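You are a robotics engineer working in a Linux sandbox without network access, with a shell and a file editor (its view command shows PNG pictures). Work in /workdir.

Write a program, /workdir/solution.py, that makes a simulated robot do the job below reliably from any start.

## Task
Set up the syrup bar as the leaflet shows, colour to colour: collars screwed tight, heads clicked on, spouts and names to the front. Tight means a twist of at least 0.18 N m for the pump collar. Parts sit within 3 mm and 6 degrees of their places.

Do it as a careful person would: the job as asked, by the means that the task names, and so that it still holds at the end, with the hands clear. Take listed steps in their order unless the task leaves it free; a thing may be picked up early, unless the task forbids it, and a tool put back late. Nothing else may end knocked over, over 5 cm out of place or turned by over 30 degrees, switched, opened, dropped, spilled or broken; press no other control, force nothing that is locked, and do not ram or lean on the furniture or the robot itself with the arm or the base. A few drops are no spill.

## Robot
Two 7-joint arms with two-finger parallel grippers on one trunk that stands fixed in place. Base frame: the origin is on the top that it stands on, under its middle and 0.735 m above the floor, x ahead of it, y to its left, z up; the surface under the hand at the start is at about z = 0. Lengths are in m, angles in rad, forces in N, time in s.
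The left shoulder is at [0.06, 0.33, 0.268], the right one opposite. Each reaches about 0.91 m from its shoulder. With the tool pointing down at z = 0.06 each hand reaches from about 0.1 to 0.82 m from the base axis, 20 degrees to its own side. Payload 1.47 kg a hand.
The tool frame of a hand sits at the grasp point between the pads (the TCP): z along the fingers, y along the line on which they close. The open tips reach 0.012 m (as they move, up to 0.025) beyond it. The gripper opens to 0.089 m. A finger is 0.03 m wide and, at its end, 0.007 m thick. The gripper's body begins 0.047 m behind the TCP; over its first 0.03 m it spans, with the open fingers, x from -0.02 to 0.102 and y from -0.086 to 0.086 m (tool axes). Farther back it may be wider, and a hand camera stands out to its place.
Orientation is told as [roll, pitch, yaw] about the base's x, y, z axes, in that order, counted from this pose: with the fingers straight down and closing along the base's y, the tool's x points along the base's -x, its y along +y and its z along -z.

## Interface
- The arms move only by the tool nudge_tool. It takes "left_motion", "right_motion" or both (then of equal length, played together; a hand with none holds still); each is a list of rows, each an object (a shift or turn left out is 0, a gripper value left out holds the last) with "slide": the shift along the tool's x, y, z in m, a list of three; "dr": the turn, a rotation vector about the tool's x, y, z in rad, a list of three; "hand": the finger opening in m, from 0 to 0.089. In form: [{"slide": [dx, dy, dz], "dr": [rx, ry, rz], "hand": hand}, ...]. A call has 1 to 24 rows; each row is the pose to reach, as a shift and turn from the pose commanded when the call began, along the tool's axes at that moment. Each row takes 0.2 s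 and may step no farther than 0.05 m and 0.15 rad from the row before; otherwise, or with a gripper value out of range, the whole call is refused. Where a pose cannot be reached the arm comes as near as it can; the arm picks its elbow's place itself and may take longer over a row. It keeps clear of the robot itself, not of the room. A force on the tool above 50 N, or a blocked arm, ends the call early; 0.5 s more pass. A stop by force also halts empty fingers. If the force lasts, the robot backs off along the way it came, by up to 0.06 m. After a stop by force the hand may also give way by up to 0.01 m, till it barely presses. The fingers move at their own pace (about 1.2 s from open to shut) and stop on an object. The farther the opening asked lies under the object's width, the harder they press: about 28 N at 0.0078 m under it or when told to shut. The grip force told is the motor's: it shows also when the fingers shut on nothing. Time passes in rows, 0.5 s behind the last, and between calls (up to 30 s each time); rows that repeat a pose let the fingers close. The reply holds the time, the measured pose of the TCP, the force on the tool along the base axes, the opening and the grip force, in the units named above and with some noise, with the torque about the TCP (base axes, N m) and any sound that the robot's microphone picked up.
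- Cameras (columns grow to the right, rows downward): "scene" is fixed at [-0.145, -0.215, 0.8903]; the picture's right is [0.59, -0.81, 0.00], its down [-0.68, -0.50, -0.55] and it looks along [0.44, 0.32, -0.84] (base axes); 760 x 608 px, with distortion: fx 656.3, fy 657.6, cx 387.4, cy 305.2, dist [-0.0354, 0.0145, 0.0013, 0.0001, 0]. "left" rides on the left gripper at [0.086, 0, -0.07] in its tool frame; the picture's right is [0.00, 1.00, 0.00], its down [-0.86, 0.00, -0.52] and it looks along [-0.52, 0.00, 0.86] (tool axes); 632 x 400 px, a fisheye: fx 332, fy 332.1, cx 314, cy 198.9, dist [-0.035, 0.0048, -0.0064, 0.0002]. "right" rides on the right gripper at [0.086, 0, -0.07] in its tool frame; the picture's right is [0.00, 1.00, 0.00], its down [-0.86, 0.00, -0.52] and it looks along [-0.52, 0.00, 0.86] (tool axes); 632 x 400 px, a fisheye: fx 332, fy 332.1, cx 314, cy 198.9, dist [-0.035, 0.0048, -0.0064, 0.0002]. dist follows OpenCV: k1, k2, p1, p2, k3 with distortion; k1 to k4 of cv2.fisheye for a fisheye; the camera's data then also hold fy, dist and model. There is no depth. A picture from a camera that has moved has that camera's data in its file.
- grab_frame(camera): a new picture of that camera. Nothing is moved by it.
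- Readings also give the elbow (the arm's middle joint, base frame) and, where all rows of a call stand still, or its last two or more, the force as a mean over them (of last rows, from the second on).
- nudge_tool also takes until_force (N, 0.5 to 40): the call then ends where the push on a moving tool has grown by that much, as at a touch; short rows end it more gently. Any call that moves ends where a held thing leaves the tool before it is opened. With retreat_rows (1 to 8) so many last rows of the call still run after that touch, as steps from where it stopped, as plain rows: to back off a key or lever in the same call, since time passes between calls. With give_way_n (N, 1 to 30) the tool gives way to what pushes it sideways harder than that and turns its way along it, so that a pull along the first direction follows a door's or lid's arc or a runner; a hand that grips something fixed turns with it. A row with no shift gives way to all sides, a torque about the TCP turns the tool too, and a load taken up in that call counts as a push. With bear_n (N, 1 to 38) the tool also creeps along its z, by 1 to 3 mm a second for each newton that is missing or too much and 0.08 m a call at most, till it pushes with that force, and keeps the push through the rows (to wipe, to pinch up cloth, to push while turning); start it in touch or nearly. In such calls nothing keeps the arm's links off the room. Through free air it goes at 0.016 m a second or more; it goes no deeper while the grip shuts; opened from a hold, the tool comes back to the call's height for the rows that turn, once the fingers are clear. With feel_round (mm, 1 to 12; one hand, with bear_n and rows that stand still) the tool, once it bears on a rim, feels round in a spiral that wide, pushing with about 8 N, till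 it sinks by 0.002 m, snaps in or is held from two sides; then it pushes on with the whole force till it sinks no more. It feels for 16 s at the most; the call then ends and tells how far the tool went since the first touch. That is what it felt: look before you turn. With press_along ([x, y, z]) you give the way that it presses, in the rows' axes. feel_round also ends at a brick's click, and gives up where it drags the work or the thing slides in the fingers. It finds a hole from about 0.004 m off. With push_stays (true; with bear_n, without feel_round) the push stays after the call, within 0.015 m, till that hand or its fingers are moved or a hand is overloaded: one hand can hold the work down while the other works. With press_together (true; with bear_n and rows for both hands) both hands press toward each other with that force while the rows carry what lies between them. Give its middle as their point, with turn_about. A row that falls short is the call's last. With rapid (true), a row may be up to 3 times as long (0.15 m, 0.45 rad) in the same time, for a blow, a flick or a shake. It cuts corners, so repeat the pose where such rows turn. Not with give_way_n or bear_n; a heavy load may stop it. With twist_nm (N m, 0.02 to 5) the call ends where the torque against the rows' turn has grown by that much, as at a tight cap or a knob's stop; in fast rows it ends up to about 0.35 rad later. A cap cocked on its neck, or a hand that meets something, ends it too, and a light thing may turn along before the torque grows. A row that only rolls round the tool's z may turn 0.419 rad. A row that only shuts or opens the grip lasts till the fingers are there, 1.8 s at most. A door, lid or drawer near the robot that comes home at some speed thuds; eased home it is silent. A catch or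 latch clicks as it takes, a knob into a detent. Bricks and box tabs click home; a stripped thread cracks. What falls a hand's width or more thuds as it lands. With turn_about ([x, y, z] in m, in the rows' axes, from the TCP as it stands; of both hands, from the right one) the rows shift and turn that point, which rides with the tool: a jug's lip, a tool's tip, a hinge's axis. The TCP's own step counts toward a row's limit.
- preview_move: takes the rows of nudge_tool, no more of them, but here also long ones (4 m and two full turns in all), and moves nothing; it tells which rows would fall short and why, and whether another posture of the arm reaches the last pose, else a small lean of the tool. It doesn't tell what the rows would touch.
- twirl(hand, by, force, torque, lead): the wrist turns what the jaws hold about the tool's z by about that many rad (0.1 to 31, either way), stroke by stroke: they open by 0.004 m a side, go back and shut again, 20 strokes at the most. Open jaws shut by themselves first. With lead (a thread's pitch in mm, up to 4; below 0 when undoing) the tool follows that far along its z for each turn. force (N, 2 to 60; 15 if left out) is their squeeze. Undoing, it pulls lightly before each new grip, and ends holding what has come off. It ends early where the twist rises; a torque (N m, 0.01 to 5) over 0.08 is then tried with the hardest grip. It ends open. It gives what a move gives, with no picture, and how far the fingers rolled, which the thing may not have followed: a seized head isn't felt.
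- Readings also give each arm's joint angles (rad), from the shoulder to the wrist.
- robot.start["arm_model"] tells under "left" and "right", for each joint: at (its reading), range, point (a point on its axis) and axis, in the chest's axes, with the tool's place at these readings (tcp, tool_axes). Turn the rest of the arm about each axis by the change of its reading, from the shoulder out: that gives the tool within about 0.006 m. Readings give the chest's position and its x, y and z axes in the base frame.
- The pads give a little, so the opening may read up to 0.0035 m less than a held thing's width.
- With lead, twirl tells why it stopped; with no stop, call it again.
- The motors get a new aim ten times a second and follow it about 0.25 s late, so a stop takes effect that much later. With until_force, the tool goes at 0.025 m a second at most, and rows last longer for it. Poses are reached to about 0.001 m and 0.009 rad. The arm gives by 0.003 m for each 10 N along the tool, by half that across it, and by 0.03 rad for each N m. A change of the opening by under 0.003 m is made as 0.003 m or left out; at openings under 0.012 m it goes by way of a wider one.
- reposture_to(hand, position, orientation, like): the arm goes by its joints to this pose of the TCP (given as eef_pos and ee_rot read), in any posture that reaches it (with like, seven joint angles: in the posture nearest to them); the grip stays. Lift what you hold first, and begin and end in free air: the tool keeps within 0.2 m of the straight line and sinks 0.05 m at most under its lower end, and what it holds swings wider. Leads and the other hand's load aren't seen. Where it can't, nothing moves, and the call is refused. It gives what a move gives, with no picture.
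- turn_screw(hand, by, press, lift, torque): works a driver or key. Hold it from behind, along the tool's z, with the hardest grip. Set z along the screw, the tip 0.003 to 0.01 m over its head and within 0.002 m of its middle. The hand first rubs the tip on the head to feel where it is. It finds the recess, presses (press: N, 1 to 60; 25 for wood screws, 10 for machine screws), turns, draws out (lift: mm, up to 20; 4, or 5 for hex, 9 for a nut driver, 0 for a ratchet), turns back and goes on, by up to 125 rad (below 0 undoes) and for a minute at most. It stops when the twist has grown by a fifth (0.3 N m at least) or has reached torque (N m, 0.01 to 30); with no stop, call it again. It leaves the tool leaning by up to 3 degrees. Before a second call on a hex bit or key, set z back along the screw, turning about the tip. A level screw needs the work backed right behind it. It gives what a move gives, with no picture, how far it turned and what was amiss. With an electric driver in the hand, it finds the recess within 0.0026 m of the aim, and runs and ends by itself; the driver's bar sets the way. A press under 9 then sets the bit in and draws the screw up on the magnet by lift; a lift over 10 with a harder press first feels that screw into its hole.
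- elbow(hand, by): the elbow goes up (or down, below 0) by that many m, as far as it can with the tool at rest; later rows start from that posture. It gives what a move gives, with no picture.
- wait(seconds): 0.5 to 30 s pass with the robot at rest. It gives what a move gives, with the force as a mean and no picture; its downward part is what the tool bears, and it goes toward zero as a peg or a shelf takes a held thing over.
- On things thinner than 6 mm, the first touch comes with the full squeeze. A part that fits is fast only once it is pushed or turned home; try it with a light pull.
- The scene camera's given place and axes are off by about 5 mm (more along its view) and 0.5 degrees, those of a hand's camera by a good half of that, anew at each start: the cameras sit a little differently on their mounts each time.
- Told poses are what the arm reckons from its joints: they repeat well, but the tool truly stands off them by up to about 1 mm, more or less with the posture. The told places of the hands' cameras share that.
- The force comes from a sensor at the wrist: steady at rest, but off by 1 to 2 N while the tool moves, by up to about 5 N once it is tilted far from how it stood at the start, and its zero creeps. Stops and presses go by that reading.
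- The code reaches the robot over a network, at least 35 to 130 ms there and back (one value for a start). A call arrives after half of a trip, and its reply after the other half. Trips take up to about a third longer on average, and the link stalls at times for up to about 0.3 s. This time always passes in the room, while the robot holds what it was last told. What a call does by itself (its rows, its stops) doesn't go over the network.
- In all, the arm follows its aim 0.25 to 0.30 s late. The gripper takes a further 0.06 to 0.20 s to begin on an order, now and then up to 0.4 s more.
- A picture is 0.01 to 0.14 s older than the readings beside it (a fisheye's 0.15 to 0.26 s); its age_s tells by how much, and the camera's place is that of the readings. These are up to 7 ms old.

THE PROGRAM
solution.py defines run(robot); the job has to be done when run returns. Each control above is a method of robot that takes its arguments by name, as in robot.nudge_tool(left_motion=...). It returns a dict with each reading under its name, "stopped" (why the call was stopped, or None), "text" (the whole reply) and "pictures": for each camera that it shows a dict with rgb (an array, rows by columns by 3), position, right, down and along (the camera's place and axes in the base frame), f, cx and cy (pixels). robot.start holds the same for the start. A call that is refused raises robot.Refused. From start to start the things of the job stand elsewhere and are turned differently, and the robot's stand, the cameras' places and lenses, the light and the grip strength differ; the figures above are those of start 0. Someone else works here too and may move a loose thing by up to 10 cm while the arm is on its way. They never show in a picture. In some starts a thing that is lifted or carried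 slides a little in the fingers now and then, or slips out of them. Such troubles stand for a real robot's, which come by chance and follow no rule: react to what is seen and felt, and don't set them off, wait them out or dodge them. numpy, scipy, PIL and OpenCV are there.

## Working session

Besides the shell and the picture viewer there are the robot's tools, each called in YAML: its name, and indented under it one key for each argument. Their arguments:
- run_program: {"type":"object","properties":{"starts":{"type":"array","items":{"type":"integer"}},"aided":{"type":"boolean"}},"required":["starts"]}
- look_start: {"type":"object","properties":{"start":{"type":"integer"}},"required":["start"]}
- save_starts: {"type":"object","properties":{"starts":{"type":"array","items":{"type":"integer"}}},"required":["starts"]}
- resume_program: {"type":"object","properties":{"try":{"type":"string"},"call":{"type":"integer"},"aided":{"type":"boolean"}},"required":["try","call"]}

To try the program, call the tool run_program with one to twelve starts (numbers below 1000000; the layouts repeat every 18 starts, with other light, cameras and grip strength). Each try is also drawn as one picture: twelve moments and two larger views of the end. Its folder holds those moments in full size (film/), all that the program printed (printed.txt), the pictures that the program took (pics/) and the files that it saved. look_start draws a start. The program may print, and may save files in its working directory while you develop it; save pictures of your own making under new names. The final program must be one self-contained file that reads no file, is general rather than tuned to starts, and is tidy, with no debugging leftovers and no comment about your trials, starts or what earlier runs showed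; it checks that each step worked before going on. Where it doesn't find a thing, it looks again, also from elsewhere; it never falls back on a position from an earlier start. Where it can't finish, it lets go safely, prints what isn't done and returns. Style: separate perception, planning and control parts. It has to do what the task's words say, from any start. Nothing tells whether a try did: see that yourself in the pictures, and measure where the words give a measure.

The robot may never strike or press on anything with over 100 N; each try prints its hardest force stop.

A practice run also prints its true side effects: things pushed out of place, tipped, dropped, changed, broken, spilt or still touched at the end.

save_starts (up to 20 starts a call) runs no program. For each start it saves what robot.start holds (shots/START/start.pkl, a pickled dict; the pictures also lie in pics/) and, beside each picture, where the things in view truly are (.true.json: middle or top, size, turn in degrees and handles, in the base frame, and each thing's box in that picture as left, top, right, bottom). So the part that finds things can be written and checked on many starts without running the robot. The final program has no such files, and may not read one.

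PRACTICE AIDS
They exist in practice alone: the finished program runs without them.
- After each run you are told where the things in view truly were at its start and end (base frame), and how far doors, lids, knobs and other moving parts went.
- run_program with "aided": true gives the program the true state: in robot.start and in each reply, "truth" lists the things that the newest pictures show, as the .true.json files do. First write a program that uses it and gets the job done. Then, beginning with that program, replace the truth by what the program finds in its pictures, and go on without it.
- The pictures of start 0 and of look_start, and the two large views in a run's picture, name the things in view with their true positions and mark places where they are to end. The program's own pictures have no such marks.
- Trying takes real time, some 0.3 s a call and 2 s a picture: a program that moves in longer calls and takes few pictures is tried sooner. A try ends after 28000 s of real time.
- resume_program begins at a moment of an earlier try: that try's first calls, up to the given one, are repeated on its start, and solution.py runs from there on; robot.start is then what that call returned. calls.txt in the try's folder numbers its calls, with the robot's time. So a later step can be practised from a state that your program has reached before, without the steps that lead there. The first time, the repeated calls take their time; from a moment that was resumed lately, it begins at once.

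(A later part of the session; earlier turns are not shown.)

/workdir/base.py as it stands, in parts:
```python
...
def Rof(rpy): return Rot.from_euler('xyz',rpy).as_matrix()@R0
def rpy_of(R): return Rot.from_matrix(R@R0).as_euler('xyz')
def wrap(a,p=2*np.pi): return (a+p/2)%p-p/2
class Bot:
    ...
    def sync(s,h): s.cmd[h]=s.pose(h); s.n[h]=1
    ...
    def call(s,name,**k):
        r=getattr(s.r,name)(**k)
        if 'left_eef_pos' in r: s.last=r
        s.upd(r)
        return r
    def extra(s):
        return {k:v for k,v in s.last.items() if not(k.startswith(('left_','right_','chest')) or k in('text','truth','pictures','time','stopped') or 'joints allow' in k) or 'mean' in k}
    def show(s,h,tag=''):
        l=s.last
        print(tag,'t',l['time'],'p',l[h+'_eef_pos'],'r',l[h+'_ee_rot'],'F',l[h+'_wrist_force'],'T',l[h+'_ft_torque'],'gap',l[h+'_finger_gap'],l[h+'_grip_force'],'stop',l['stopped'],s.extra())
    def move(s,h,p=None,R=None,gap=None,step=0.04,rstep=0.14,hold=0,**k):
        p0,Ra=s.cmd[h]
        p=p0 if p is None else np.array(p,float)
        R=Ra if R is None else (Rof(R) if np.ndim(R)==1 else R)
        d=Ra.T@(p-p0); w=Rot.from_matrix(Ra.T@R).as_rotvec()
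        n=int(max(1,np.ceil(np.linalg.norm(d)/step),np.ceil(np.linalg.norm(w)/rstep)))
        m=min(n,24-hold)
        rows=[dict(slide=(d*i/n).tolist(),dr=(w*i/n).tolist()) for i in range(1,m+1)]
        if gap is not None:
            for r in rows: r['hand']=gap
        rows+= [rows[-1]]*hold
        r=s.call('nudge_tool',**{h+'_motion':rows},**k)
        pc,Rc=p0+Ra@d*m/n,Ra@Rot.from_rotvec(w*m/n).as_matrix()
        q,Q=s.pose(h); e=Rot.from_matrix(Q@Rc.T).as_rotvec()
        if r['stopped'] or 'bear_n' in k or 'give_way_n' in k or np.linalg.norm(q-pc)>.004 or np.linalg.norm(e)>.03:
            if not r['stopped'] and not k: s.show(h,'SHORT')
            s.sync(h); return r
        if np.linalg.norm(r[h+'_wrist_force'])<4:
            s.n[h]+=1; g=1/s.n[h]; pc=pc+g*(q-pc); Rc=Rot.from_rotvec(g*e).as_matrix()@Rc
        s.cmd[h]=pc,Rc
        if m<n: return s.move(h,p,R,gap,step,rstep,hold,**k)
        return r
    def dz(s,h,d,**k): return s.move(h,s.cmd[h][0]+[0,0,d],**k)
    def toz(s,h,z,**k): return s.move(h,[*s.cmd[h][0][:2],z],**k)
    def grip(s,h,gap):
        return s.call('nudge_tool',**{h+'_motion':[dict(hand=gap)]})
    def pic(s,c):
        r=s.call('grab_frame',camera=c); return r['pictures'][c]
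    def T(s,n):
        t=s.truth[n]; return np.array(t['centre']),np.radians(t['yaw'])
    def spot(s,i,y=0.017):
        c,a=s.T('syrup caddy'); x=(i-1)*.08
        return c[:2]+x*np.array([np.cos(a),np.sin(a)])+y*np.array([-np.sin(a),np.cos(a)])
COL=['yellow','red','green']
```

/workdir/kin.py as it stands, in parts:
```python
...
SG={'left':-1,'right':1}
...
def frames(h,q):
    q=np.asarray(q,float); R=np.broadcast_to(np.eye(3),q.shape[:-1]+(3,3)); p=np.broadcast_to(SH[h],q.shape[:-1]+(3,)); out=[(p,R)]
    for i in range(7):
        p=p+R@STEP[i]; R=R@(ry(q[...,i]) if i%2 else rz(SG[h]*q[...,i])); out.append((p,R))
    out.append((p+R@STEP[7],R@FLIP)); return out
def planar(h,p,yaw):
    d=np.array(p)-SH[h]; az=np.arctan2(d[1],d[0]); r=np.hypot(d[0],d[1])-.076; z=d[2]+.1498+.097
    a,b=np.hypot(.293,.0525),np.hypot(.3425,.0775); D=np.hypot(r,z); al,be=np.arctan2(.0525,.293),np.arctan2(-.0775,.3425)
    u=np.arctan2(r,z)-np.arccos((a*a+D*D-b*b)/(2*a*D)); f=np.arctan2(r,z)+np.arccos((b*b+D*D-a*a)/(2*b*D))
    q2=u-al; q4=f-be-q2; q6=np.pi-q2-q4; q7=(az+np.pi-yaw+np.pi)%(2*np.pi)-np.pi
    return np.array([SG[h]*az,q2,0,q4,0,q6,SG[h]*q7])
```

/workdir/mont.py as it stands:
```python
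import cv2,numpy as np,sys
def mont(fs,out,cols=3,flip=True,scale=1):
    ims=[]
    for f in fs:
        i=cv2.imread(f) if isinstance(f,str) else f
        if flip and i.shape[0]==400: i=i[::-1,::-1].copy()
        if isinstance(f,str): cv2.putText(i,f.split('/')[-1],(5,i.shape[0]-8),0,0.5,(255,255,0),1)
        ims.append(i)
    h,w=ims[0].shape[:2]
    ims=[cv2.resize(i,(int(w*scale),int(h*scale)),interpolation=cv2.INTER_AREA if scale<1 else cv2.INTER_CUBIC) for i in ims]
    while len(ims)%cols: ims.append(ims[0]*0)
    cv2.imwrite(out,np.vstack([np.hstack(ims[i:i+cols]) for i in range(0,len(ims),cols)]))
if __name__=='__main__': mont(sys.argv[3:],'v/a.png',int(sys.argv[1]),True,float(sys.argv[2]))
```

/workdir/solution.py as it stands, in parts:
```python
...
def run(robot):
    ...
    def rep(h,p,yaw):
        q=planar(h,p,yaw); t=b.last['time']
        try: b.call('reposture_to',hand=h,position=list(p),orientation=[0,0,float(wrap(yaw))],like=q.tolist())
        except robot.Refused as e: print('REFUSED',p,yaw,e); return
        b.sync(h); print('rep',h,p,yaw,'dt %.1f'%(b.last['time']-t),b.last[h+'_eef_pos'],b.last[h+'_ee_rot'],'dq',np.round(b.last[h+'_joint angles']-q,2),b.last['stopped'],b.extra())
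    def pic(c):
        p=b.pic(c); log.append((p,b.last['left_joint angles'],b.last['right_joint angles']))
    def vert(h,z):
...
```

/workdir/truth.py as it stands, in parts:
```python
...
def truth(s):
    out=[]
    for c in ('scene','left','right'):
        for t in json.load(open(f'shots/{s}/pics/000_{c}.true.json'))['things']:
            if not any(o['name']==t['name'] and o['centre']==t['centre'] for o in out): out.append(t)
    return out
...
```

View /workdir/v/a.png

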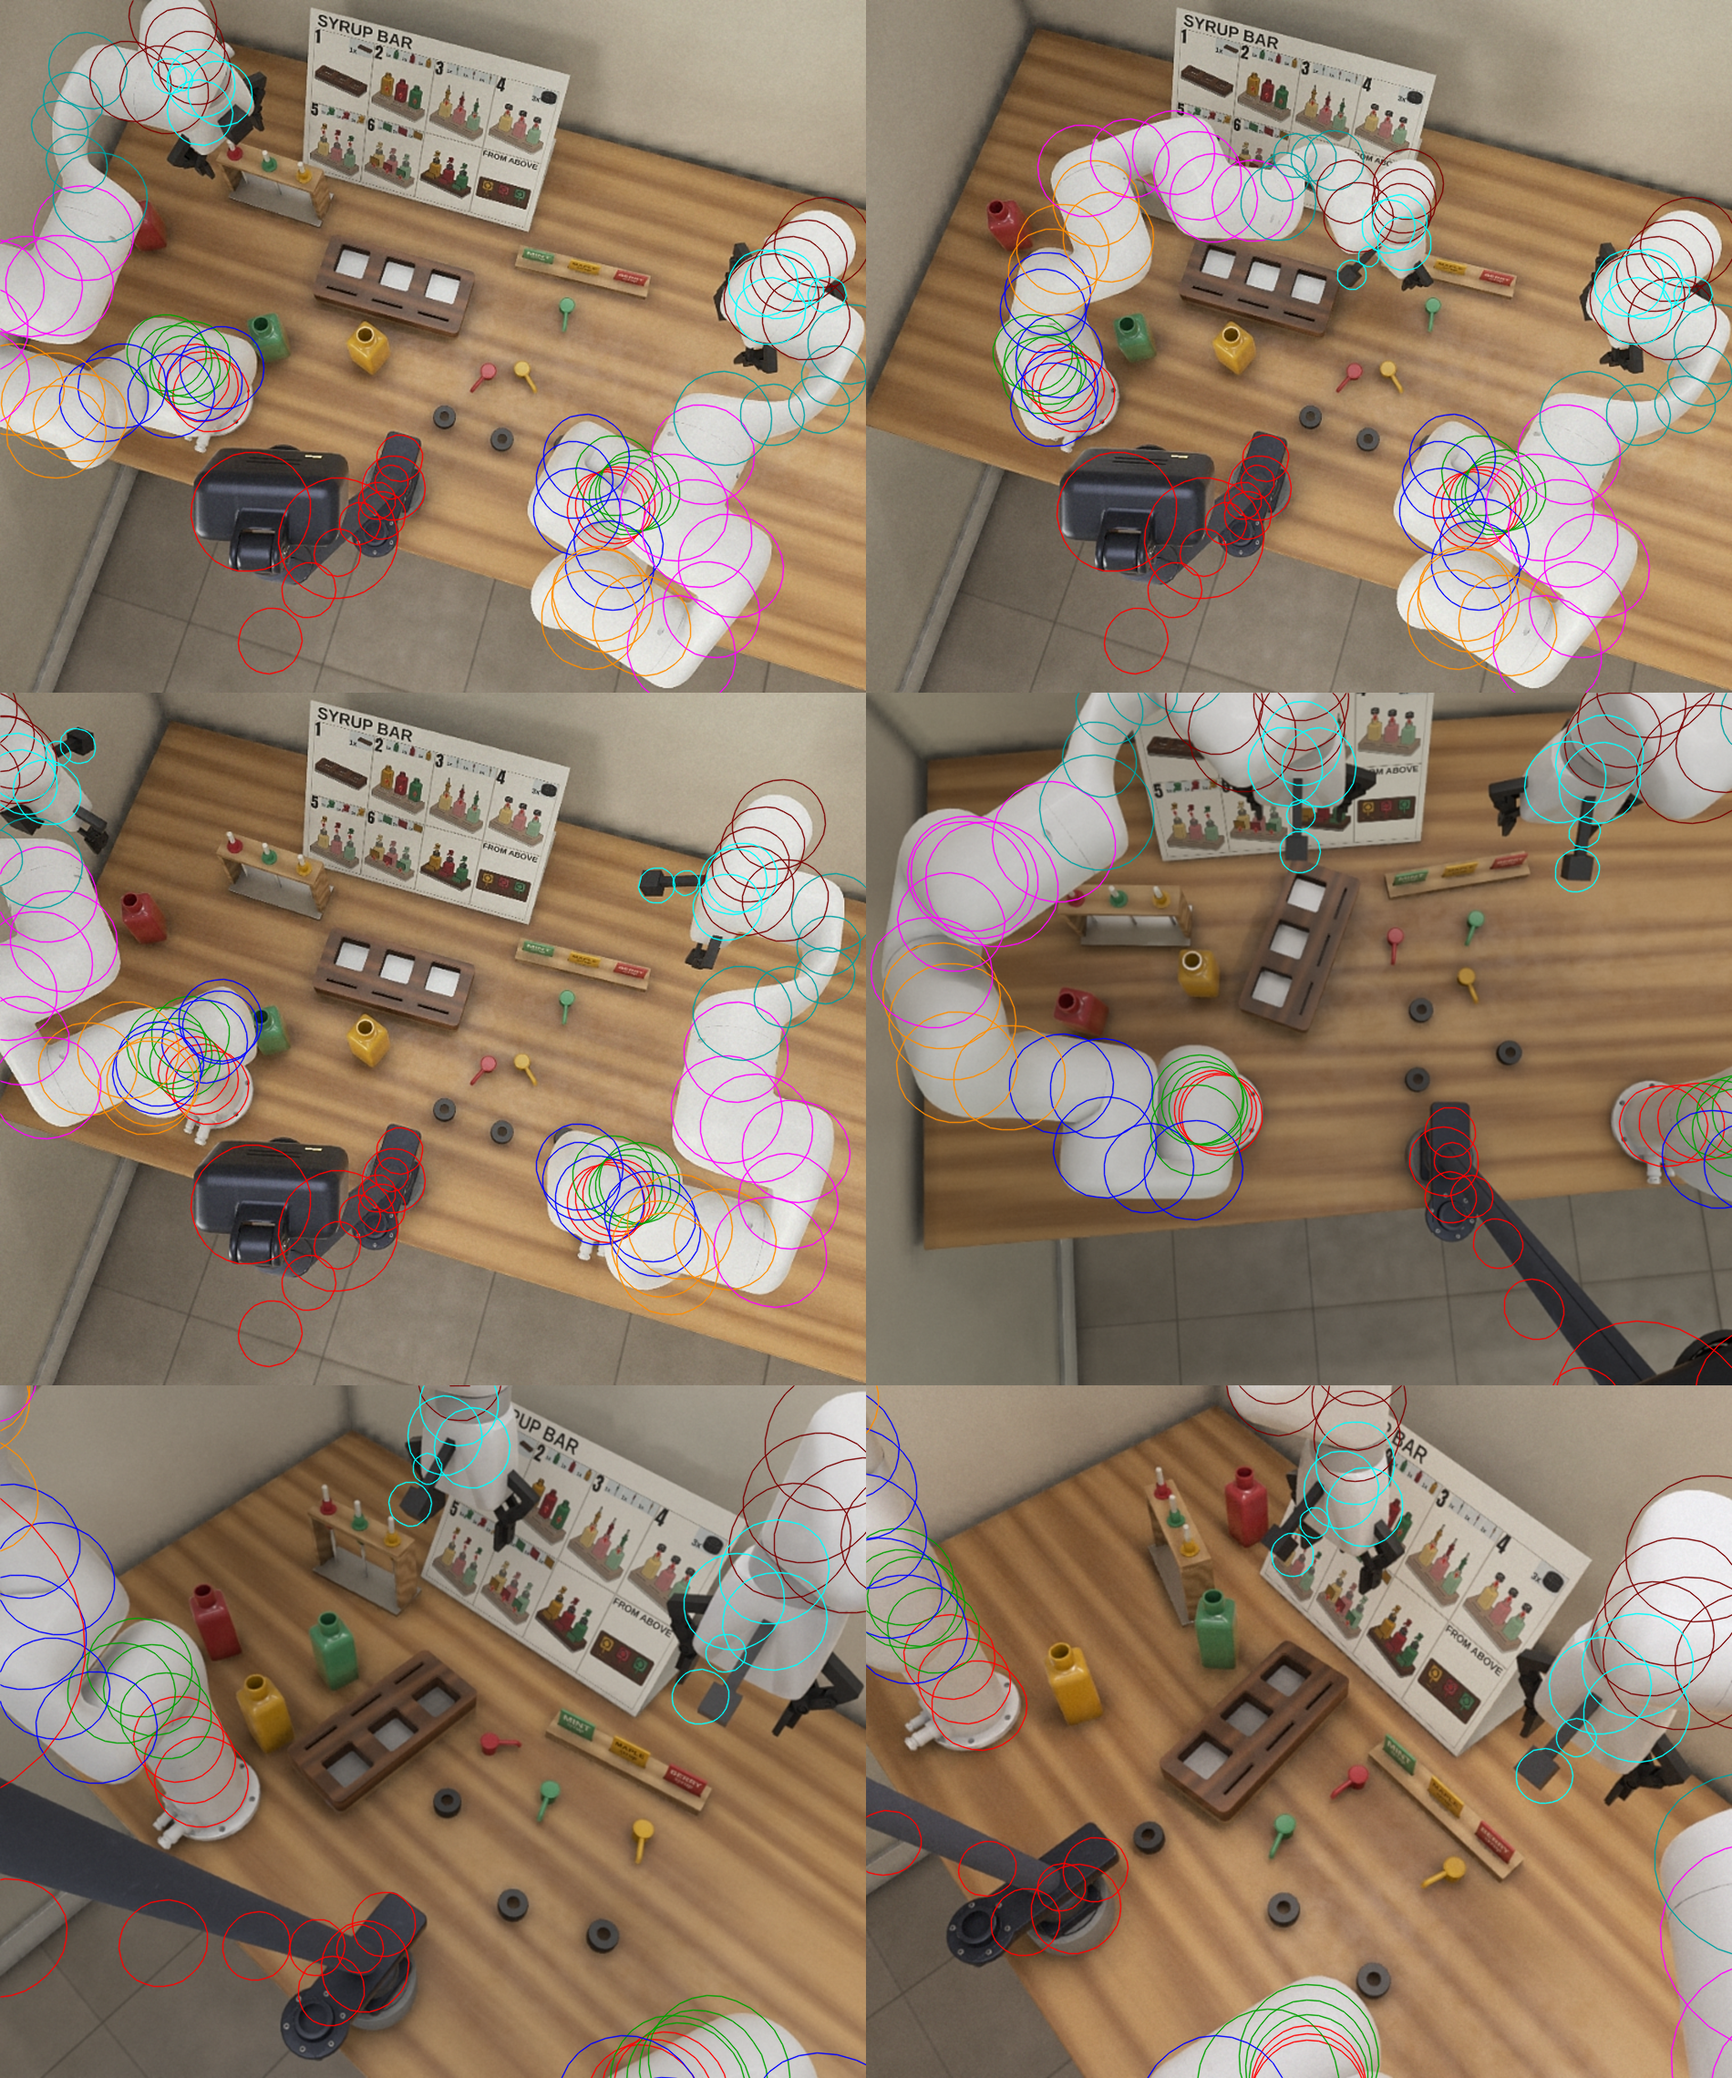

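```bash
cd /workdir; cat >> base.py <<'E'
def best_yaw(h,p,ys,pref=0):
    return min(ys,key=lambda y:abs(planar(h,p,y)[6]-pref))
def rep(b,h,p,yaw):
    q=planar(h,p,yaw)
    b.call('reposture_to',hand=h,position=[float(x) for x in p],orientation=[0,0,float(wrap(yaw))],like=q.tolist())
    b.cmd[h]=np.array(p,float),Rof([0,0,yaw]); b.n[h]=5
    if b.last['stopped'] or b.extra(): b.show(h,'REP')
def tr(b,n):
    t=b.truth[n]; print('   ',n,t['centre'],t['yaw'],t['tilt'],t['foot_top_z'])
E
sed -i "s/ or 'mean' in k}/ or k in ('left_mean forceX',) or k.startswith(('left hand','right hand'))}/" base.py
cat > t4.py <<'E'
def run(robot):
    b=Bot(robot); h='left'
    rep(b,'right',[0.3,-0.4,0.33],2.)
    cy=b.T('syrup caddy')[1]
    for i,c in enumerate(COL):
        p,a=b.T(c+' syrup bottle'); y=best_yaw(h,p,a+np.arange(4)*np.pi/2)
        b.toz(h,.3,gap=.08); rep(b,h,[*p[:2],.3],y); b.toz(h,.095,step=.02); b.grip(h,0.0); b.show(h,'grip')
        b.toz(h,.3); b.call('wait',seconds=.5); b.show(h,'lift')
        s=[*b.spot(i),.3]; rep(b,h,s,best_yaw(h,s,[cy,cy+np.pi])); b.toz(h,.15); b.pic(h)
        b.toz(h,.09,step=.01,until_force=6); b.show(h,'down')
        b.grip(h,.065); b.toz(h,.2); b.pic(h); tr(b,c+' syrup bottle')
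    for i,c in enumerate(COL):
        p,a=b.T(c+' syrup pump'); y=best_yaw(h,p,[a,a+np.pi])
        b.toz(h,.3,gap=.035); rep(b,h,[*p[:2],.3],y); b.toz(h,.2); b.pic(h); b.toz(h,.150,step=.01,until_force=8); b.show(h,'at'); b.grip(h,0.0); b.show(h,'grip')
        b.toz(h,.34,step=.02); b.call('wait',seconds=.5); b.show(h,'lift'); b.pic(h); tr(b,c+' syrup pump')
        q=b.T(c+' syrup bottle')[0]
        s=[*q[:2],.34]; rep(b,h,s,best_yaw(h,s,[cy,cy+np.pi])); b.toz(h,.285);  b.pic(h)
        b.toz(h,.14,step=.01,until_force=5); b.show(h,'down')
        b.grip(h,.035); b.toz(h,.23); b.pic(h); tr(b,c+' syrup pump')
    b.toz(h,.33);rep(b,h,[.3,.45,.35],2.); b.pic('scene')
E
cat base.py kin.py t4.py > solution.py
```

```text
(no output)
```

run_program:
  starts: [16]
  aided: true

```text
start 16: the program ran to its end; ended at 143 s after 91 calls; force stops 0; side effects: none; picture: runs/007_start16/film.png
truly, at the start (base frame, m): syrup caddy middle [0.347, 0.163, 0.02], turned -88.0 degrees; yellow syrup bottle middle [0.318, 0.468, 0.061], turned -37.0 degrees; yellow syrup pump middle [0.429, 0.349, 0.088], turned -120.0 degrees; yellow name card middle [0.428, -0.124, 0.028], turned -103.0 degrees; red syrup bottle middle [0.233, 0.477, 0.061], turned -43.0 degrees; red syrup pump middle [0.491, 0.456, 0.088], turned -120.0 degrees; red name card middle [0.41, -0.202, 0.028], turned -103.0 degrees; green syrup bottle middle [0.205, 0.201, 0.061], turned -159.0 degrees; green syrup pump middle [0.46, 0.402, 0.088], turned -120.0 degrees; green name card middle [0.445, -0.046, 0.028], turned -103.0 degrees; pump collar middle [0.163, 0.014, 0.009], turned -69.0 degrees; yellow pump head middle [0.293, -0.159, 0.012], turned -75.0 degrees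; pump collar middle [0.17, -0.052, 0.009], turned -10.0 degrees; red pump head middle [0.331, -0.031, 0.012], turned -115.0 degrees; pump collar middle [0.214, -0.192, 0.009], turned -121.0 degrees; green pump head middle [0.235, -0.073, 0.012], turned -119.0 degrees
truly, at the end (base frame, m): syrup caddy middle [0.347, 0.163, 0.02], turned -88.0 degrees; yellow syrup bottle middle [0.362, 0.244, 0.075], turned -178.0 degrees; yellow syrup pump middle [0.362, 0.244, 0.104], turned 92.0 degrees; yellow name card middle [0.428, -0.124, 0.028], turned -103.0 degrees; red syrup bottle middle [0.365, 0.164, 0.075], turned -178.0 degrees; red syrup pump middle [0.365, 0.164, 0.104], turned 91.0 degrees; red name card middle [0.41, -0.202, 0.028], turned -103.0 degrees; green syrup bottle middle [0.367, 0.083, 0.075], turned -178.0 degrees; green syrup pump middle [0.367, 0.082, 0.104], turned 92.0 degrees; green name card middle [0.445, -0.046, 0.028], turned -103.0 degrees; pump collar middle [0.163, 0.014, 0.009], turned -69.0 degrees; yellow pump head middle [0.293, -0.159, 0.012], turned -75.0 degrees; pump collar middle [0.17, -0.052, 0.009], turned -10.0 degrees; red pump head middle [0.331, -0.031, 0.012], turned -115.0 degrees; pump collar middle [0.214, -0.192, 0.009], turned -121.0 degrees; green pump head middle [0.235, -0.073, 0.012], turned -119.0 degrees
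 0.349, 0.278] -120.0 0 [0.202, 0.354]
down t 88.0 p [0.3618, 0.244, 0.1662] r [0.0, -0.002, 1.609] F [-0.5, 0.0, 0.8] T [0.04, -0.03, 0.01] gap 0.0147 27.6 stop stopped in row 14 (left hand): the force on the tool changed by as much as was asked; the commanded pose now lies on the row's line, as far along as the tool got {'stopped in row 14 (left hand)': "the force on the tool changed by as much as was asked; the commanded pose now lies on the row's line, as far along as the tool got"}
    yellow syrup pump [0.362, 0.244, 0.104] 92.0 0 [0.028, 0.18]
at t 98.2 p [0.4906, 0.4556, 0.1495] r [0.0, 0.0, -2.093] F [0.0, -0.1, 0.2] T [0.03, 0.01, 0.01] gap 0.0348 0.1 stop None {}
grip t 99.6 p [0.4907, 0.4556, 0.1497] r [0.0, 0.0, -2.093] F [-0.2, -0.2, 0.2] T [0.04, -0.01, 0.01] gap 0.0147 27.6 stop None {}
lift t 103.2 p [0.4907, 0.456, 0.3401] r [0.0, 0.0, -2.093] F [0.0, -0.1, -0.2] T [0.02, 0.01, 0.0] gap 0.0147 27.8 stop None {}
    red syrup pump [0.491, 0.456, 0.279] -120.0 0 [0.203, 0.355]
down t 112.8 p [0.3658, 0.1633, 0.1659] r [0.002, 0.002, 1.606] F [-0.9, 0.0, 1.0] T [0.03, -0.08, 0.0] gap 0.0147 27.3 stop stopped in row 14 (left hand): the force on the tool changed by as much as was asked; the commanded pose now lies on the row's line, as far along as the tool got {'stopped in row 14 (left hand)': "the force on the tool changed by as much as was asked; the commanded pose now lies on the row's line, as far along as the tool got"}
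    red syrup pump [0.365, 0.164, 0.104] 91.0 0 [0.028, 0.18]
at t 122.9 p [0.4594, 0.4018, 0.15] r [0.001, 0.0, -2.098] F [-0.2, -0.3, 0.1] T [0.05, -0.02, 0.0] gap 0.0348 0.1 stop None {}
grip t 124.3 p [0.4594, 0.4018, 0.15] r [0.001, 0.0, -2.098] F [-0.1, -0.4, 0.1] T [0.06, -0.02, 0.0] gap 0.0147 28.1 stop None {}
lift t 127.9 p [0.46, 0.4025, 0.3397] r [0.001, 0.0, -2.098] F [-0.2, -0.2, -0.3] T [0.03, -0.03, 0.0] gap 0.0147 27.7 stop None {}
    green syrup pump [0.46, 0.403, 0.278] -120.0 0 [0.202, 0.354]
down t 137.5 p [0.3673, 0.0829, 0.1659] r [0.0, 0.004, 1.605] F [-0.1, -0.2, 0.5] T [0.03, -0.02, 0.0] gap 0.0147 27.9 stop stopped in row 14 (left hand): the force on the tool changed by as much as was asked; the commanded pose now lies on the row's line, as far along as the tool got {'stopped in row 14 (left hand)': "the force on the tool changed by as much as was asked; the commanded pose now lies on the row's line, as far along as the tool got"}
    green syrup pump [0.367, 0.082, 0.104] 92.0 0 [0.028, 0.18]
```

```bash
cd /workdir; cat runs/007*/printed.txt | cut -c1-230 | head -n 22; tail -1 runs/007*/calls.txt; python3 mont.py 4 0.7 $(ls runs/007*/pics/*left.png | tail -n +2 | head -n 14|tail -n 12)
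```

```text
grip t 14.5 p [0.3185, 0.4684, 0.0955] r [0.002, -0.002, -2.217] F [-0.1, -0.3, 2.9] T [-0.09, -0.03, -0.02] gap 0.0495 27.0 stop None {}
lift t 17.5 p [0.318, 0.4681, 0.2999] r [0.002, 0.0, -2.217] F [0.1, -0.2, -1.9] T [0.03, 0.02, 0.01] gap 0.0495 27.5 stop None {}
down t 24.2 p [0.361, 0.2432, 0.1099] r [-0.003, 0.0, 1.609] F [0.1, -0.1, -2.0] T [0.01, 0.02, 0.01] gap 0.0495 27.7 stop stopped in row 5 (left hand): the force on the tool changed by as much as was asked; the commanded pose now
    yellow syrup bottle [0.362, 0.244, 0.075] -178.0 0 [0.014, 0.136]
grip t 34.9 p [0.2329, 0.4771, 0.0947] r [0.0, 0.002, -2.322] F [0.1, 0.1, 0.0] T [0.04, -0.03, 0.01] gap 0.0495 27.5 stop None {}
lift t 37.7 p [0.233, 0.4771, 0.2997] r [0.0, 0.002, -2.322] F [-0.2, -0.1, -1.8] T [0.01, -0.02, 0.01] gap 0.0495 27.7 stop None {}
down t 44.0 p [0.3641, 0.1641, 0.1085] r [0.002, 0.0, 1.606] F [0.0, 0.0, -1.8] T [0.02, 0.0, 0.01] gap 0.0495 27.9 stop stopped in row 6 (left hand): the force on the tool changed by as much as was asked; the commanded pose now l
    red syrup bottle [0.365, 0.164, 0.075] -178.0 0 [0.014, 0.136]
grip t 54.1 p [0.2046, 0.2013, 0.0949] r [0.0, 0.0, 1.939] F [0.0, -0.3, 0.1] T [0.03, -0.08, 0.01] gap 0.0495 27.6 stop None {}
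lift t 56.9 p [0.2044, 0.2009, 0.2998] r [0.0, 0.0, 1.939] F [0.0, 0.0, -1.6] T [0.0, -0.01, 0.0] gap 0.0495 27.5 stop None {}
down t 62.7 p [0.3671, 0.0833, 0.1086] r [0.0, 0.003, 1.606] F [-0.1, -0.5, -0.4] T [0.05, -0.02, 0.0] gap 0.0495 27.8 stop stopped in row 6 (left hand): the force on the tool changed by as much as was asked; the commanded pose no
    green syrup bottle [0.367, 0.083, 0.075] -178.0 0 [0.014, 0.136]
at t 72.9 p [0.4288, 0.3487, 0.1502] r [-0.002, 0.001, -2.094] F [0.2, -0.1, -0.1] T [0.04, 0.02, 0.01] gap 0.0352 0.1 stop None {}
grip t 74.3 p [0.4288, 0.3487, 0.1501] r [-0.002, 0.001, -2.094] F [0.1, -0.2, -0.1] T [0.04, 0.02, 0.01] gap 0.0147 27.4 stop None {}
lift t 77.9 p [0.4285, 0.3492, 0.3401] r [-0.002, 0.001, -2.094] F [-0.1, -0.1, -0.2] T [0.02, -0.02, 0.01] gap 0.0147 27.7 stop None {}
    yellow syrup pump [0.429, 0.349, 0.278] -120.0 0 [0.202, 0.354]
down t 88.0 p [0.3618, 0.244, 0.1662] r [0.0, -0.002, 1.609] F [-0.5, 0.0, 0.8] T [0.04, -0.03, 0.01] gap 0.0147 27.6 stop stopped in row 14 (left hand): the force on the tool changed by as much as was asked; the commanded pose no
    yellow syrup pump [0.362, 0.244, 0.104] 92.0 0 [0.028, 0.18]
at t 98.2 p [0.4906, 0.4556, 0.1495] r [0.0, 0.0, -2.093] F [0.0, -0.1, 0.2] T [0.03, 0.01, 0.01] gap 0.0348 0.1 stop None {}
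grip t 99.6 p [0.4907, 0.4556, 0.1497] r [0.0, 0.0, -2.093] F [-0.2, -0.2, 0.2] T [0.04, -0.01, 0.01] gap 0.0147 27.6 stop None {}
lift t 103.2 p [0.4907, 0.456, 0.3401] r [0.0, 0.0, -2.093] F [0.0, -0.1, -0.2] T [0.02, 0.01, 0.0] gap 0.0147 27.8 stop None {}
    red syrup pump [0.491, 0.456, 0.279] -120.0 0 [0.203, 0.355]
91 143.2 s grab_frame
```

```bash
cd /workdir; python3 - <<'E'
s=open('base.py').read()
s=s.replace("'stop',l['stopped'],s.extra())","'stop',(l['stopped'] or '')[:70],{k:v for k,v in s.extra().items() if not k.startswith('stopped in')})")
open('base.py','w').write(s)
E
cat > t6.py <<'E'
def run(robot):
    b=Bot(robot); h='right'; b.pic('scene')
    cy=b.T('syrup caddy')[1]; cs=list(b.collars)
    for i,c in enumerate(COL):
        p=np.array(cs[i]['centre']); 
        y=np.arctan2(p[1]+.33,p[0]-.06)+np.pi-1.0
        b.toz(h,.3,gap=.055); rep(b,h,[*p[:2],.3],y); b.toz(h,.06); b.toz(h,.026,step=.01,until_force=6); b.show(h,'at'); b.grip(h,0.0); b.show(h,'grip')
        b.toz(h,.26); b.pic(h)
        q=b.T(c+' syrup pump')[0]; s=[*q[:2],.26]; y=np.arctan2(s[1]+.33,s[0]-.06)+np.pi-1.0
        rep(b,h,s,y); b.toz(h,.215); b.pic(h)
        b.toz(h,.14,step=.005,until_force=4); b.show(h,'down'); b.pic(h); print(b.collars)
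        if i==0:
            for k in range(3):
                r=b.call('twirl',hand=h,by=12,force=20,torque=0.25,lead=3); b.show(h,'twirl'); print([l for l in r['text'].split('\n') if not l.startswith(('left_','right_','chest'))]); b.sync(h); b.pic(h); print([(t['centre'],t['yaw']) for t in b.collars])
        elif i==1:
            for k in range(14):
                p0,R=b.cmd[h]
                rows=[dict(dr=[0,0,.2*j]) for j in range(1,3)]
                b.call('nudge_tool',right_motion=rows,bear_n=5,twist_nm=.25); b.show(h,'turn'); b.sync(h)
                if b.last['stopped'] or b.last['right_joint angles'][6]>2.7: break
            b.grip(h,.05); b.pic(h); print([(t['centre'],t['yaw']) for t in b.collars])
        else:
            b.grip(h,.05); b.pic(h); print([(t['centre'],t['yaw']) for t in b.collars])
        b.grip(h,.05); b.sync(h); b.toz(h,.24); b.pic(h)
    b.toz(h,.33);rep(b,h,[.3,-.3,.35],2.); b.pic('scene')
E
cat base.py kin.py t6.py > solution.py
```

```text
(no output)
```

resume_program:
  try: "007_start16"
  call: 91
  aided: true

```text
start 16: the program ran to its end; ended at 295 s after 64 calls; force stops 0; side effects: none; picture: runs/008_start16/film.png
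truly, at the start (base frame, m): syrup caddy middle [0.347, 0.163, 0.02], turned -88.0 degrees; yellow syrup bottle middle [0.318, 0.468, 0.061], turned -37.0 degrees; yellow syrup pump middle [0.429, 0.349, 0.088], turned -120.0 degrees; yellow name card middle [0.428, -0.124, 0.028], turned -103.0 degrees; red syrup bottle middle [0.233, 0.477, 0.061], turned -43.0 degrees; red syrup pump middle [0.491, 0.456, 0.088], turned -120.0 degrees; red name card middle [0.41, -0.202, 0.028], turned -103.0 degrees; green syrup bottle middle [0.205, 0.201, 0.061], turned -159.0 degrees; green syrup pump middle [0.46, 0.402, 0.088], turned -120.0 degrees; green name card middle [0.445, -0.046, 0.028], turned -103.0 degrees; pump collar middle [0.163, 0.014, 0.009], turned -69.0 degrees; yellow pump head middle [0.293, -0.159, 0.012], turned -75.0 degrees; pump collar middle [0.17, -0.052, 0.009], turned -10.0 degrees; red pump head middle [0.331, -0.031, 0.012], turned -115.0 degrees; pump collar middle [0.214, -0.192, 0.009], turned -121.0 degrees; green pump head middle [0.235, -0.073, 0.012], turned -119.0 degrees
truly, at the end (base frame, m): syrup caddy middle [0.347, 0.163, 0.02], turned -88.0 degrees; yellow syrup bottle middle [0.363, 0.244, 0.075], turned -177.0 degrees; yellow syrup pump middle [0.362, 0.244, 0.104], turned 93.0 degrees; yellow name card middle [0.428, -0.124, 0.028], turned -103.0 degrees; red syrup bottle middle [0.365, 0.164, 0.075], turned -179.0 degrees; red syrup pump middle [0.365, 0.165, 0.104], turned 89.0 degrees; red name card middle [0.41, -0.202, 0.028], turned -103.0 degrees; green syrup bottle middle [0.368, 0.083, 0.075], turned -178.0 degrees; green syrup pump middle [0.368, 0.083, 0.104], turned 92.0 degrees; green name card middle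 [0.445, -0.046, 0.028], turned -103.0 degrees; pump collar middle [0.363, 0.244, 0.132], turned -88.0 degrees; yellow pump head middle [0.293, -0.159, 0.012], turned -75.0 degrees; pump collar middle [0.365, 0.164, 0.137], turned -135.0 degrees; red pump head middle [0.331, -0.031, 0.012], turned -115.0 degrees; pump collar middle [0.368, 0.083, 0.138], turned -109.0 degrees; green pump head middle [0.235, -0.073, 0.012], turned -119.0 degrees
 0.0372 27.8 stop  {}
down t 260.4 p [0.3649, 0.1644, 0.1551] r [0.0, 0.0, -3.126] F [0.2, 0.1, 0.5] T [0.04, 0.0, 0.01] gap 0.0372 27.9 stop stopped in row 15 (right hand): the force on the tool changed by as mu {}
[{'name': 'pump collar', 'centre': [0.363, 0.244, 0.132], 'size': [0.037, 0.037, 0.018], 'yaw': -88.0, 'tilt': 0, 'foot_top_z': [0.123, 0.141]}, {'name': 'pump collar', 'centre': [0.365, 0.164, 0.138], 'size': [0.037, 0.037, 0.018], 'yaw': -20.0, 'tilt': 0, 'foot_top_z': [0.129, 0.147]}, {'name': 'pump collar', 'centre': [0.214, -0.192, 0.009], 'size': [0.037, 0.037, 0.018], 'yaw': -121.0, 'tilt': 0, 'foot_top_z': [0.0, 0.018]}]
turn t 261.5 p [0.365, 0.1649, 0.1549] r [0.0, 0.0, 2.758] F [-1.0, -2.2, 6.6] T [-0.14, 0.16, 0.02] gap 0.0372 27.9 stop  {}
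turn t 262.4 p [0.3649, 0.1649, 0.1547] r [-0.002, 0.0, 2.356] F [0.8, -0.3, 4.1] T [-0.07, 0.07, 0.03] gap 0.0372 28.0 stop  {}
turn t 263.4 p [0.3652, 0.1646, 0.1546] r [-0.001, -0.003, 1.957] F [0.2, 0.5, 4.5] T [0.01, 0.1, 0.03] gap 0.0372 28.2 stop  {}
turn t 264.4 p [0.3654, 0.1649, 0.1544] r [0.0, -0.004, 1.555] F [1.1, 0.2, 4.0] T [-0.09, 0.1, 0.03] gap 0.0372 27.7 stop  {}
turn t 265.3 p [0.3656, 0.1648, 0.1542] r [0.0, -0.005, 1.157] F [0.6, -0.1, 3.9] T [-0.02, 0.06, 0.02] gap 0.0372 27.8 stop  {}
[([0.363, 0.244, 0.132], -88.0), ([0.365, 0.164, 0.137], -135.0), ([0.214, -0.192, 0.009], -121.0)]
SHORT t 268.9 p [0.3644, 0.1639, 0.2356] r [0.002, 0.0, 1.157] F [0.5, -0.5, -0.4] T [0.07, 0.08, 0.0] gap 0.05 0.0 stop  {}
at t 276.6 p [0.2142, -0.1919, 0.0262] r [0.0, -0.002, 2.873] F [0.2, -0.3, 0.0] T [0.05, 0.05, 0.01] gap 0.0553 0.1 stop  {}
grip t 278.0 p [0.2141, -0.192, 0.0262] r [0.0, -0.002, 2.873] F [0.2, -0.3, 0.3] T [0.03, 0.04, 0.01] gap 0.0367 27.8 stop  {}
down t 288.0 p [0.3675, 0.0829, 0.1549] r [-0.002, 0.005, 3.07] F [0.4, 0.5, 0.3] T [0.05, 0.01, 0.01] gap 0.0367 28.5 stop stopped in row 15 (right hand): the force on the tool changed by as mu {}
[{'name': 'pump collar', 'centre': [0.363, 0.244, 0.132], 'size': [0.037, 0.037, 0.018], 'yaw': -88.0, 'tilt': 0, 'foot_top_z': [0.123, 0.141]}, {'name': 'pump collar', 'centre': [0.365, 0.164, 0.137], 'size': [0.037, 0.037, 0.018], 'yaw': -135.0, 'tilt': 0, 'foot_top_z': [0.128, 0.146]}, {'name': 'pump collar', 'centre': [0.368, 0.083, 0.138], 'size': [0.037, 0.037, 0.018], 'yaw': -109.0, 'tilt': 0, 'foot_top_z': [0.129, 0.147]}]
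[([0.363, 0.244, 0.132], -88.0), ([0.365, 0.164, 0.137], -135.0), ([0.368, 0.083, 0.138], -109.0)]
```

```bash
cd /workdir; cat runs/008*/printed.txt | cut -c1-460 | head -n 22; tail -1 runs/008*/calls.txt; python3 mont.py 4 0.7 $(ls runs/008*/pics/*right.png | tail -n 16)
```

```text
at t 150.2 p [0.1627, 0.0139, 0.0262] r [0.0, -0.002, -2.864] F [0.0, 0.1, 0.0] T [-0.02, 0.0, 0.0] gap 0.0548 0.1 stop  {}
grip t 152.1 p [0.1626, 0.0137, 0.0261] r [0.0, -0.002, -2.864] F [0.1, 0.2, 0.3] T [-0.05, 0.02, 0.0] gap 0.0367 27.4 stop  {}
down t 160.7 p [0.362, 0.2442, 0.155] r [0.002, -0.002, -3.058] F [0.4, 0.0, 0.6] T [-0.01, 0.05, 0.0] gap 0.0367 26.8 stop stopped in row 15 (right hand): the force on the tool changed by as mu {}
[{'name': 'pump collar', 'centre': [0.362, 0.244, 0.138], 'size': [0.037, 0.037, 0.018], 'yaw': -80.0, 'tilt': 0, 'foot_top_z': [0.129, 0.147]}, {'name': 'pump collar', 'centre': [0.17, -0.052, 0.009], 'size': [0.037, 0.037, 0.018], 'yaw': -10.0, 'tilt': 0, 'foot_top_z': [0.0, 0.018]}, {'name': 'pump collar', 'centre': [0.214, -0.192, 0.009], 'size': [0.037, 0.037, 0.018], 'yaw': -121.0, 'tilt': 0, 'foot_top_z': [0.0, 0.018]}]
twirl t 213.5 p [0.3624, 0.2436, 0.1499] r [0.002, 0.003, -2.5] F [0.3, 0.0, -0.2] T [-0.01, 0.04, 0.0] gap 0.0553 0.0 stop  {'fingers rolled': 12.008, 'strokes': 6}
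['time: 213.5', 'fingers rolled: 12.008', 'strokes: 6']
[([0.362, 0.244, 0.132], -48.0), ([0.17, -0.052, 0.009], -10.0), ([0.214, -0.192, 0.009], -121.0)]
twirl t 228.0 p [0.3624, 0.2433, 0.1498] r [0.005, 0.004, -2.302] F [0.7, 0.1, -0.1] T [-0.03, 0.11, 0.0] gap 0.0553 0.0 stop the twist at the wrist rose to the torque asked for {'fingers rolled': 0.716, 'strokes': 2}
['time: 228.0', 'fingers rolled: 0.716', 'strokes: 2', 'stopped: the twist at the wrist rose to the torque asked for']
[([0.363, 0.243, 0.132], -89.0), ([0.17, -0.052, 0.009], -10.0), ([0.214, -0.192, 0.009], -121.0)]
twirl t 241.2 p [0.3621, 0.2433, 0.1496] r [0.003, 0.002, -2.475] F [0.4, -0.2, 0.0] T [0.02, 0.08, 0.01] gap 0.0548 0.1 stop the twist at the wrist rose to the torque asked for {'fingers rolled': 0.017, 'strokes': 2}
['time: 241.2', 'fingers rolled: 0.017', 'strokes: 2', 'stopped: the twist at the wrist rose to the torque asked for']
[([0.363, 0.244, 0.132], -88.0), ([0.17, -0.052, 0.009], -10.0), ([0.214, -0.192, 0.009], -121.0)]
at t 250.8 p [0.1704, -0.0521, 0.0263] r [0.0, 0.0, -2.948] F [0.6, -0.1, -0.2] T [0.01, 0.09, 0.01] gap 0.0548 0.0 stop  {}
grip t 252.2 p [0.1699, -0.0518, 0.0262] r [0.0, 0.0, -2.946] F [0.4, -0.1, 0.3] T [0.0, 0.08, 0.01] gap 0.0372 27.8 stop  {}
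down t 260.4 p [0.3649, 0.1644, 0.1551] r [0.0, 0.0, -3.126] F [0.2, 0.1, 0.5] T [0.04, 0.0, 0.01] gap 0.0372 27.9 stop stopped in row 15 (right hand): the force on the tool changed by as mu {}
[{'name': 'pump collar', 'centre': [0.363, 0.244, 0.132], 'size': [0.037, 0.037, 0.018], 'yaw': -88.0, 'tilt': 0, 'foot_top_z': [0.123, 0.141]}, {'name': 'pump collar', 'centre': [0.365, 0.164, 0.138], 'size': [0.037, 0.037, 0.018], 'yaw': -20.0, 'tilt': 0, 'foot_top_z': [0.129, 0.147]}, {'name': 'pump collar', 'centre': [0.214, -0.192, 0.009], 'size': [0.037, 0.037, 0.018], 'yaw': -121.0, 'tilt': 0, 'foot_top_z': [0.0, 0.018]}]
turn t 261.5 p [0.365, 0.1649, 0.1549] r [0.0, 0.0, 2.758] F [-1.0, -2.2, 6.6] T [-0.14, 0.16, 0.02] gap 0.0372 27.9 stop  {}
turn t 262.4 p [0.3649, 0.1649, 0.1547] r [-0.002, 0.0, 2.356] F [0.8, -0.3, 4.1] T [-0.07, 0.07, 0.03] gap 0.0372 28.0 stop  {}
turn t 263.4 p [0.3652, 0.1646, 0.1546] r [-0.001, -0.003, 1.957] F [0.2, 0.5, 4.5] T [0.01, 0.1, 0.03] gap 0.0372 28.2 stop  {}
turn t 264.4 p [0.3654, 0.1649, 0.1544] r [0.0, -0.004, 1.555] F [1.1, 0.2, 4.0] T [-0.09, 0.1, 0.03] gap 0.0372 27.7 stop  {}
turn t 265.3 p [0.3656, 0.1648, 0.1542] r [0.0, -0.005, 1.157] F [0.6, -0.1, 3.9] T [-0.02, 0.06, 0.02] gap 0.0372 27.8 stop  {}
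155 294.5 s grab_frame
```

```bash
cd /workdir; ls; ls runs; python3 mont.py 4 0.7 $(ls runs/008*/pics/*right.png | tail -n 16 | head -n 12)
```

```text
base.py
cam.py
k0.py
kin.py
mont.py
ov.py
pics
runs
shots
solution.py
spheres.py
start0
t1.py
t2.py
t3.py
t4.py
t5.py
t6.py
truth.py
v
002_start0
003_start3
004_start3
005_start3
006_start1
007_start16
008_start16
```

View /workdir/v/a.png

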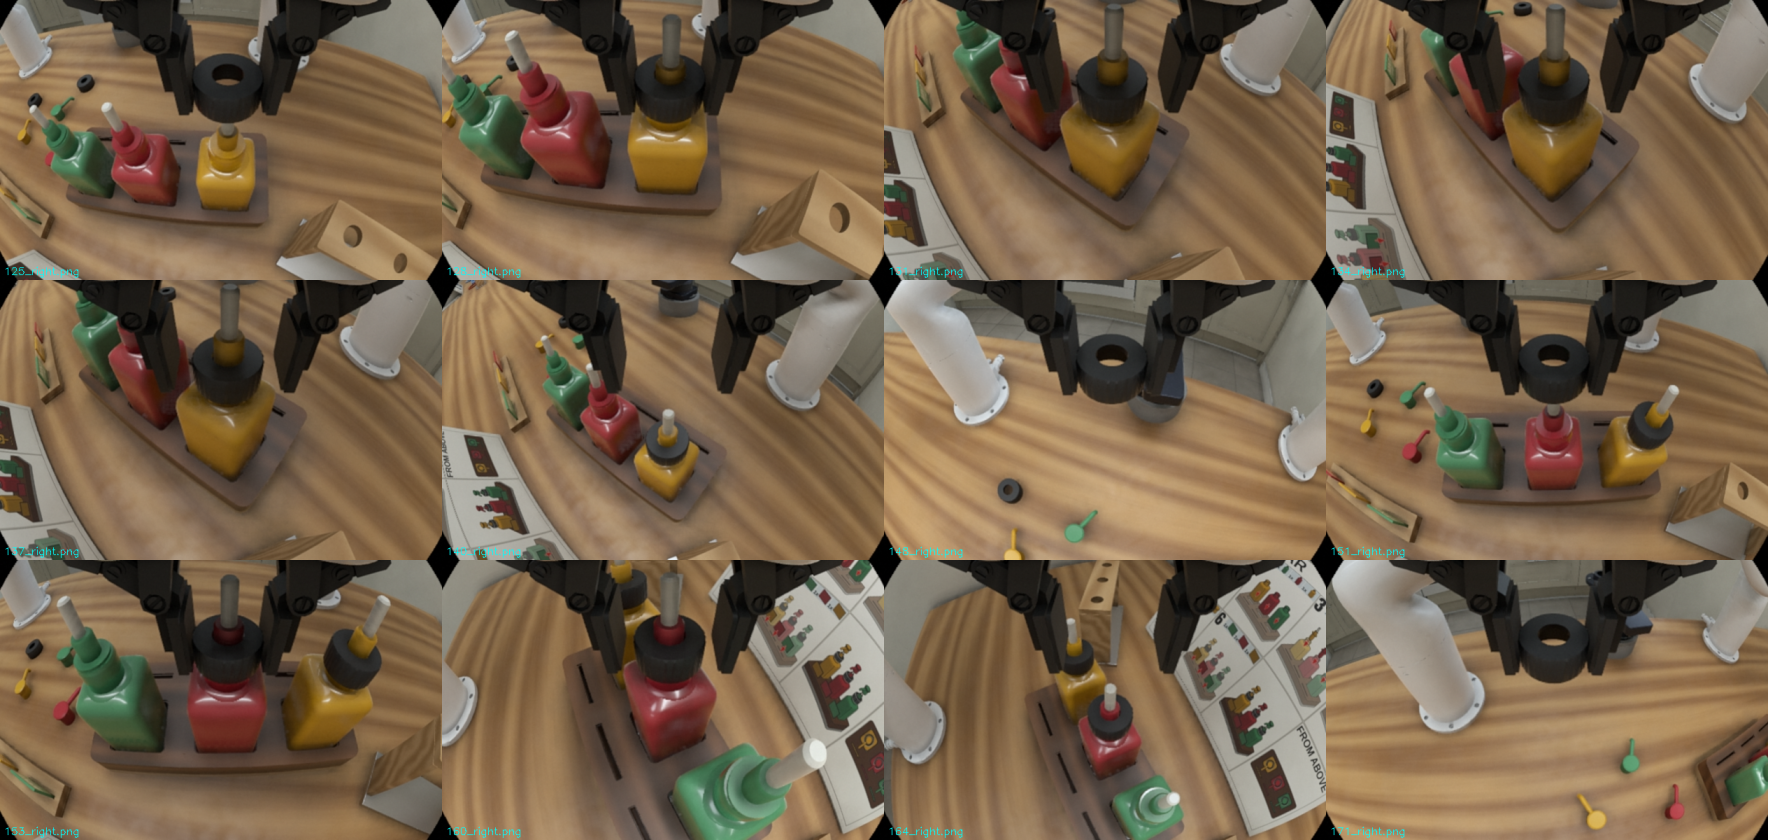

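```bash
cd /workdir; cat >> kin.py <<'E'
def ik(h,p,R,q3=0.):
    from scipy.spatial.transform import Rotation as Rot
    y=R[:,1]; q=planar(h,np.array(p)-R[:,2]*.247+[0,0,-.247],np.arctan2(-y[0],y[1])); q[2]=q3
    for it in range(30):
        F=frames(h,q); e=np.r_[p-F[8][0],Rot.from_matrix(R@F[8][1].T).as_rotvec()]
        A=[F[i+1][1][:,1] if i%2 else SG[h]*F[i+1][1][:,2] for i in range(7)]
        J=np.array([np.r_[np.cross(A[i],F[8][0]-F[i+1][0]),A[i]] for i in range(7)]).T; J[:,2]=0
        dq=J.T@np.linalg.solve(J@J.T+1e-5*np.eye(6),e); q=q+dq/max(1,np.abs(dq).max()/.4)
    q[6]=(q[6]+np.pi)%(2*np.pi)-np.pi
    return q
def repR(b,h,p,R,q3=0.):
    q=ik(h,np.array(p,float),R,q3); print('like',q.round(2))
    b.call('reposture_to',hand=h,position=[float(x) for x in p],orientation=rpy_of(R).tolist(),like=q.tolist())
    b.cmd[h]=np.array(p,float),R; b.n[h]=5
    if b.last['stopped'] or b.extra(): b.show(h,'REP')
E
cat > t7.py <<'E'
def run(robot):
    b=Bot(robot); h='right'; b.pic('scene')
    cy=b.T('syrup caddy')[1]
    for i,c in enumerate(COL):
        if i==0: continue
        q=b.T(c+' syrup pump')[0]; s=[*q[:2],.26]; y=np.arctan2(s[1]+.33,s[0]-.06)+np.pi
        b.toz(h,.26,gap=.048); rep(b,h,s,y); b.toz(h,.155,step=.01)
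        r=b.call('twirl',hand=h,by=20,force=20,torque=0.25,lead=3); b.show(h,'twirl'); b.sync(h); print(b.last['right_joint angles'])
        if i==2:
            b.grip(h,0); b.call('wait',seconds=.5); b.show(h,'g')
            for k in range(14):
                b.call('nudge_tool',right_motion=[dict(dr=[0,0,.01]),dict(dr=[0,0,.02])]+[dict(dr=[0,0,.02])]*2); b.show(h,'turn')
                if b.last['right_ft_torque'][2]>.45: break
            b.sync(h); b.grip(h,.05)
        b.toz(h,.26); b.pic(h);print([(t['centre'],t['yaw']) for t in b.collars])
    for i,c in enumerate(COL):
        p,a=b.T(c+' pump head'); sp=a-np.pi/2; p=p[:2]-.016*np.array([np.cos(sp),np.sin(sp)])
        flip=np.pi if i!=1 else 0
        y=sp+np.pi+flip
        b.toz(h,.28,gap=.045); rep(b,h,[*p,.28],y); b.toz(h,.06); b.toz(h,.028,step=.01,until_force=6); b.grip(h,0.0); b.show(h,'grip')
        b.toz(h,.28); b.pic(h); tr(b,c+' pump head')
        q=b.T(c+' syrup pump')[0]; s=[*q[:2],.28]
        rep(b,h,s,cy+np.pi/2+flip); b.toz(h,.218); b.pic(h)
        b.toz(h,.17,step=.005,until_force=3); b.show(h,'down'); b.pic(h); tr(b,c+' pump head')
        for k in range(12):
            b.dz(h,-.002,hold=2); b.show(h,'push')
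            if b.last['right_wrist_force'][2]>33: break
        b.pic(h); tr(b,c+' pump head'); tr(b,c+' syrup pump')
        b.sync(h); b.dz(h,.008); b.show(h,'back')
        b.grip(h,.045); b.toz(h,.26); b.pic(h); tr(b,c+' pump head')
    b.toz(h,.33);rep(b,h,[.3,-.3,.35],2.); b.pic('scene')
E
cat base.py kin.py t7.py > solution.py
```

```text
(no output)
```

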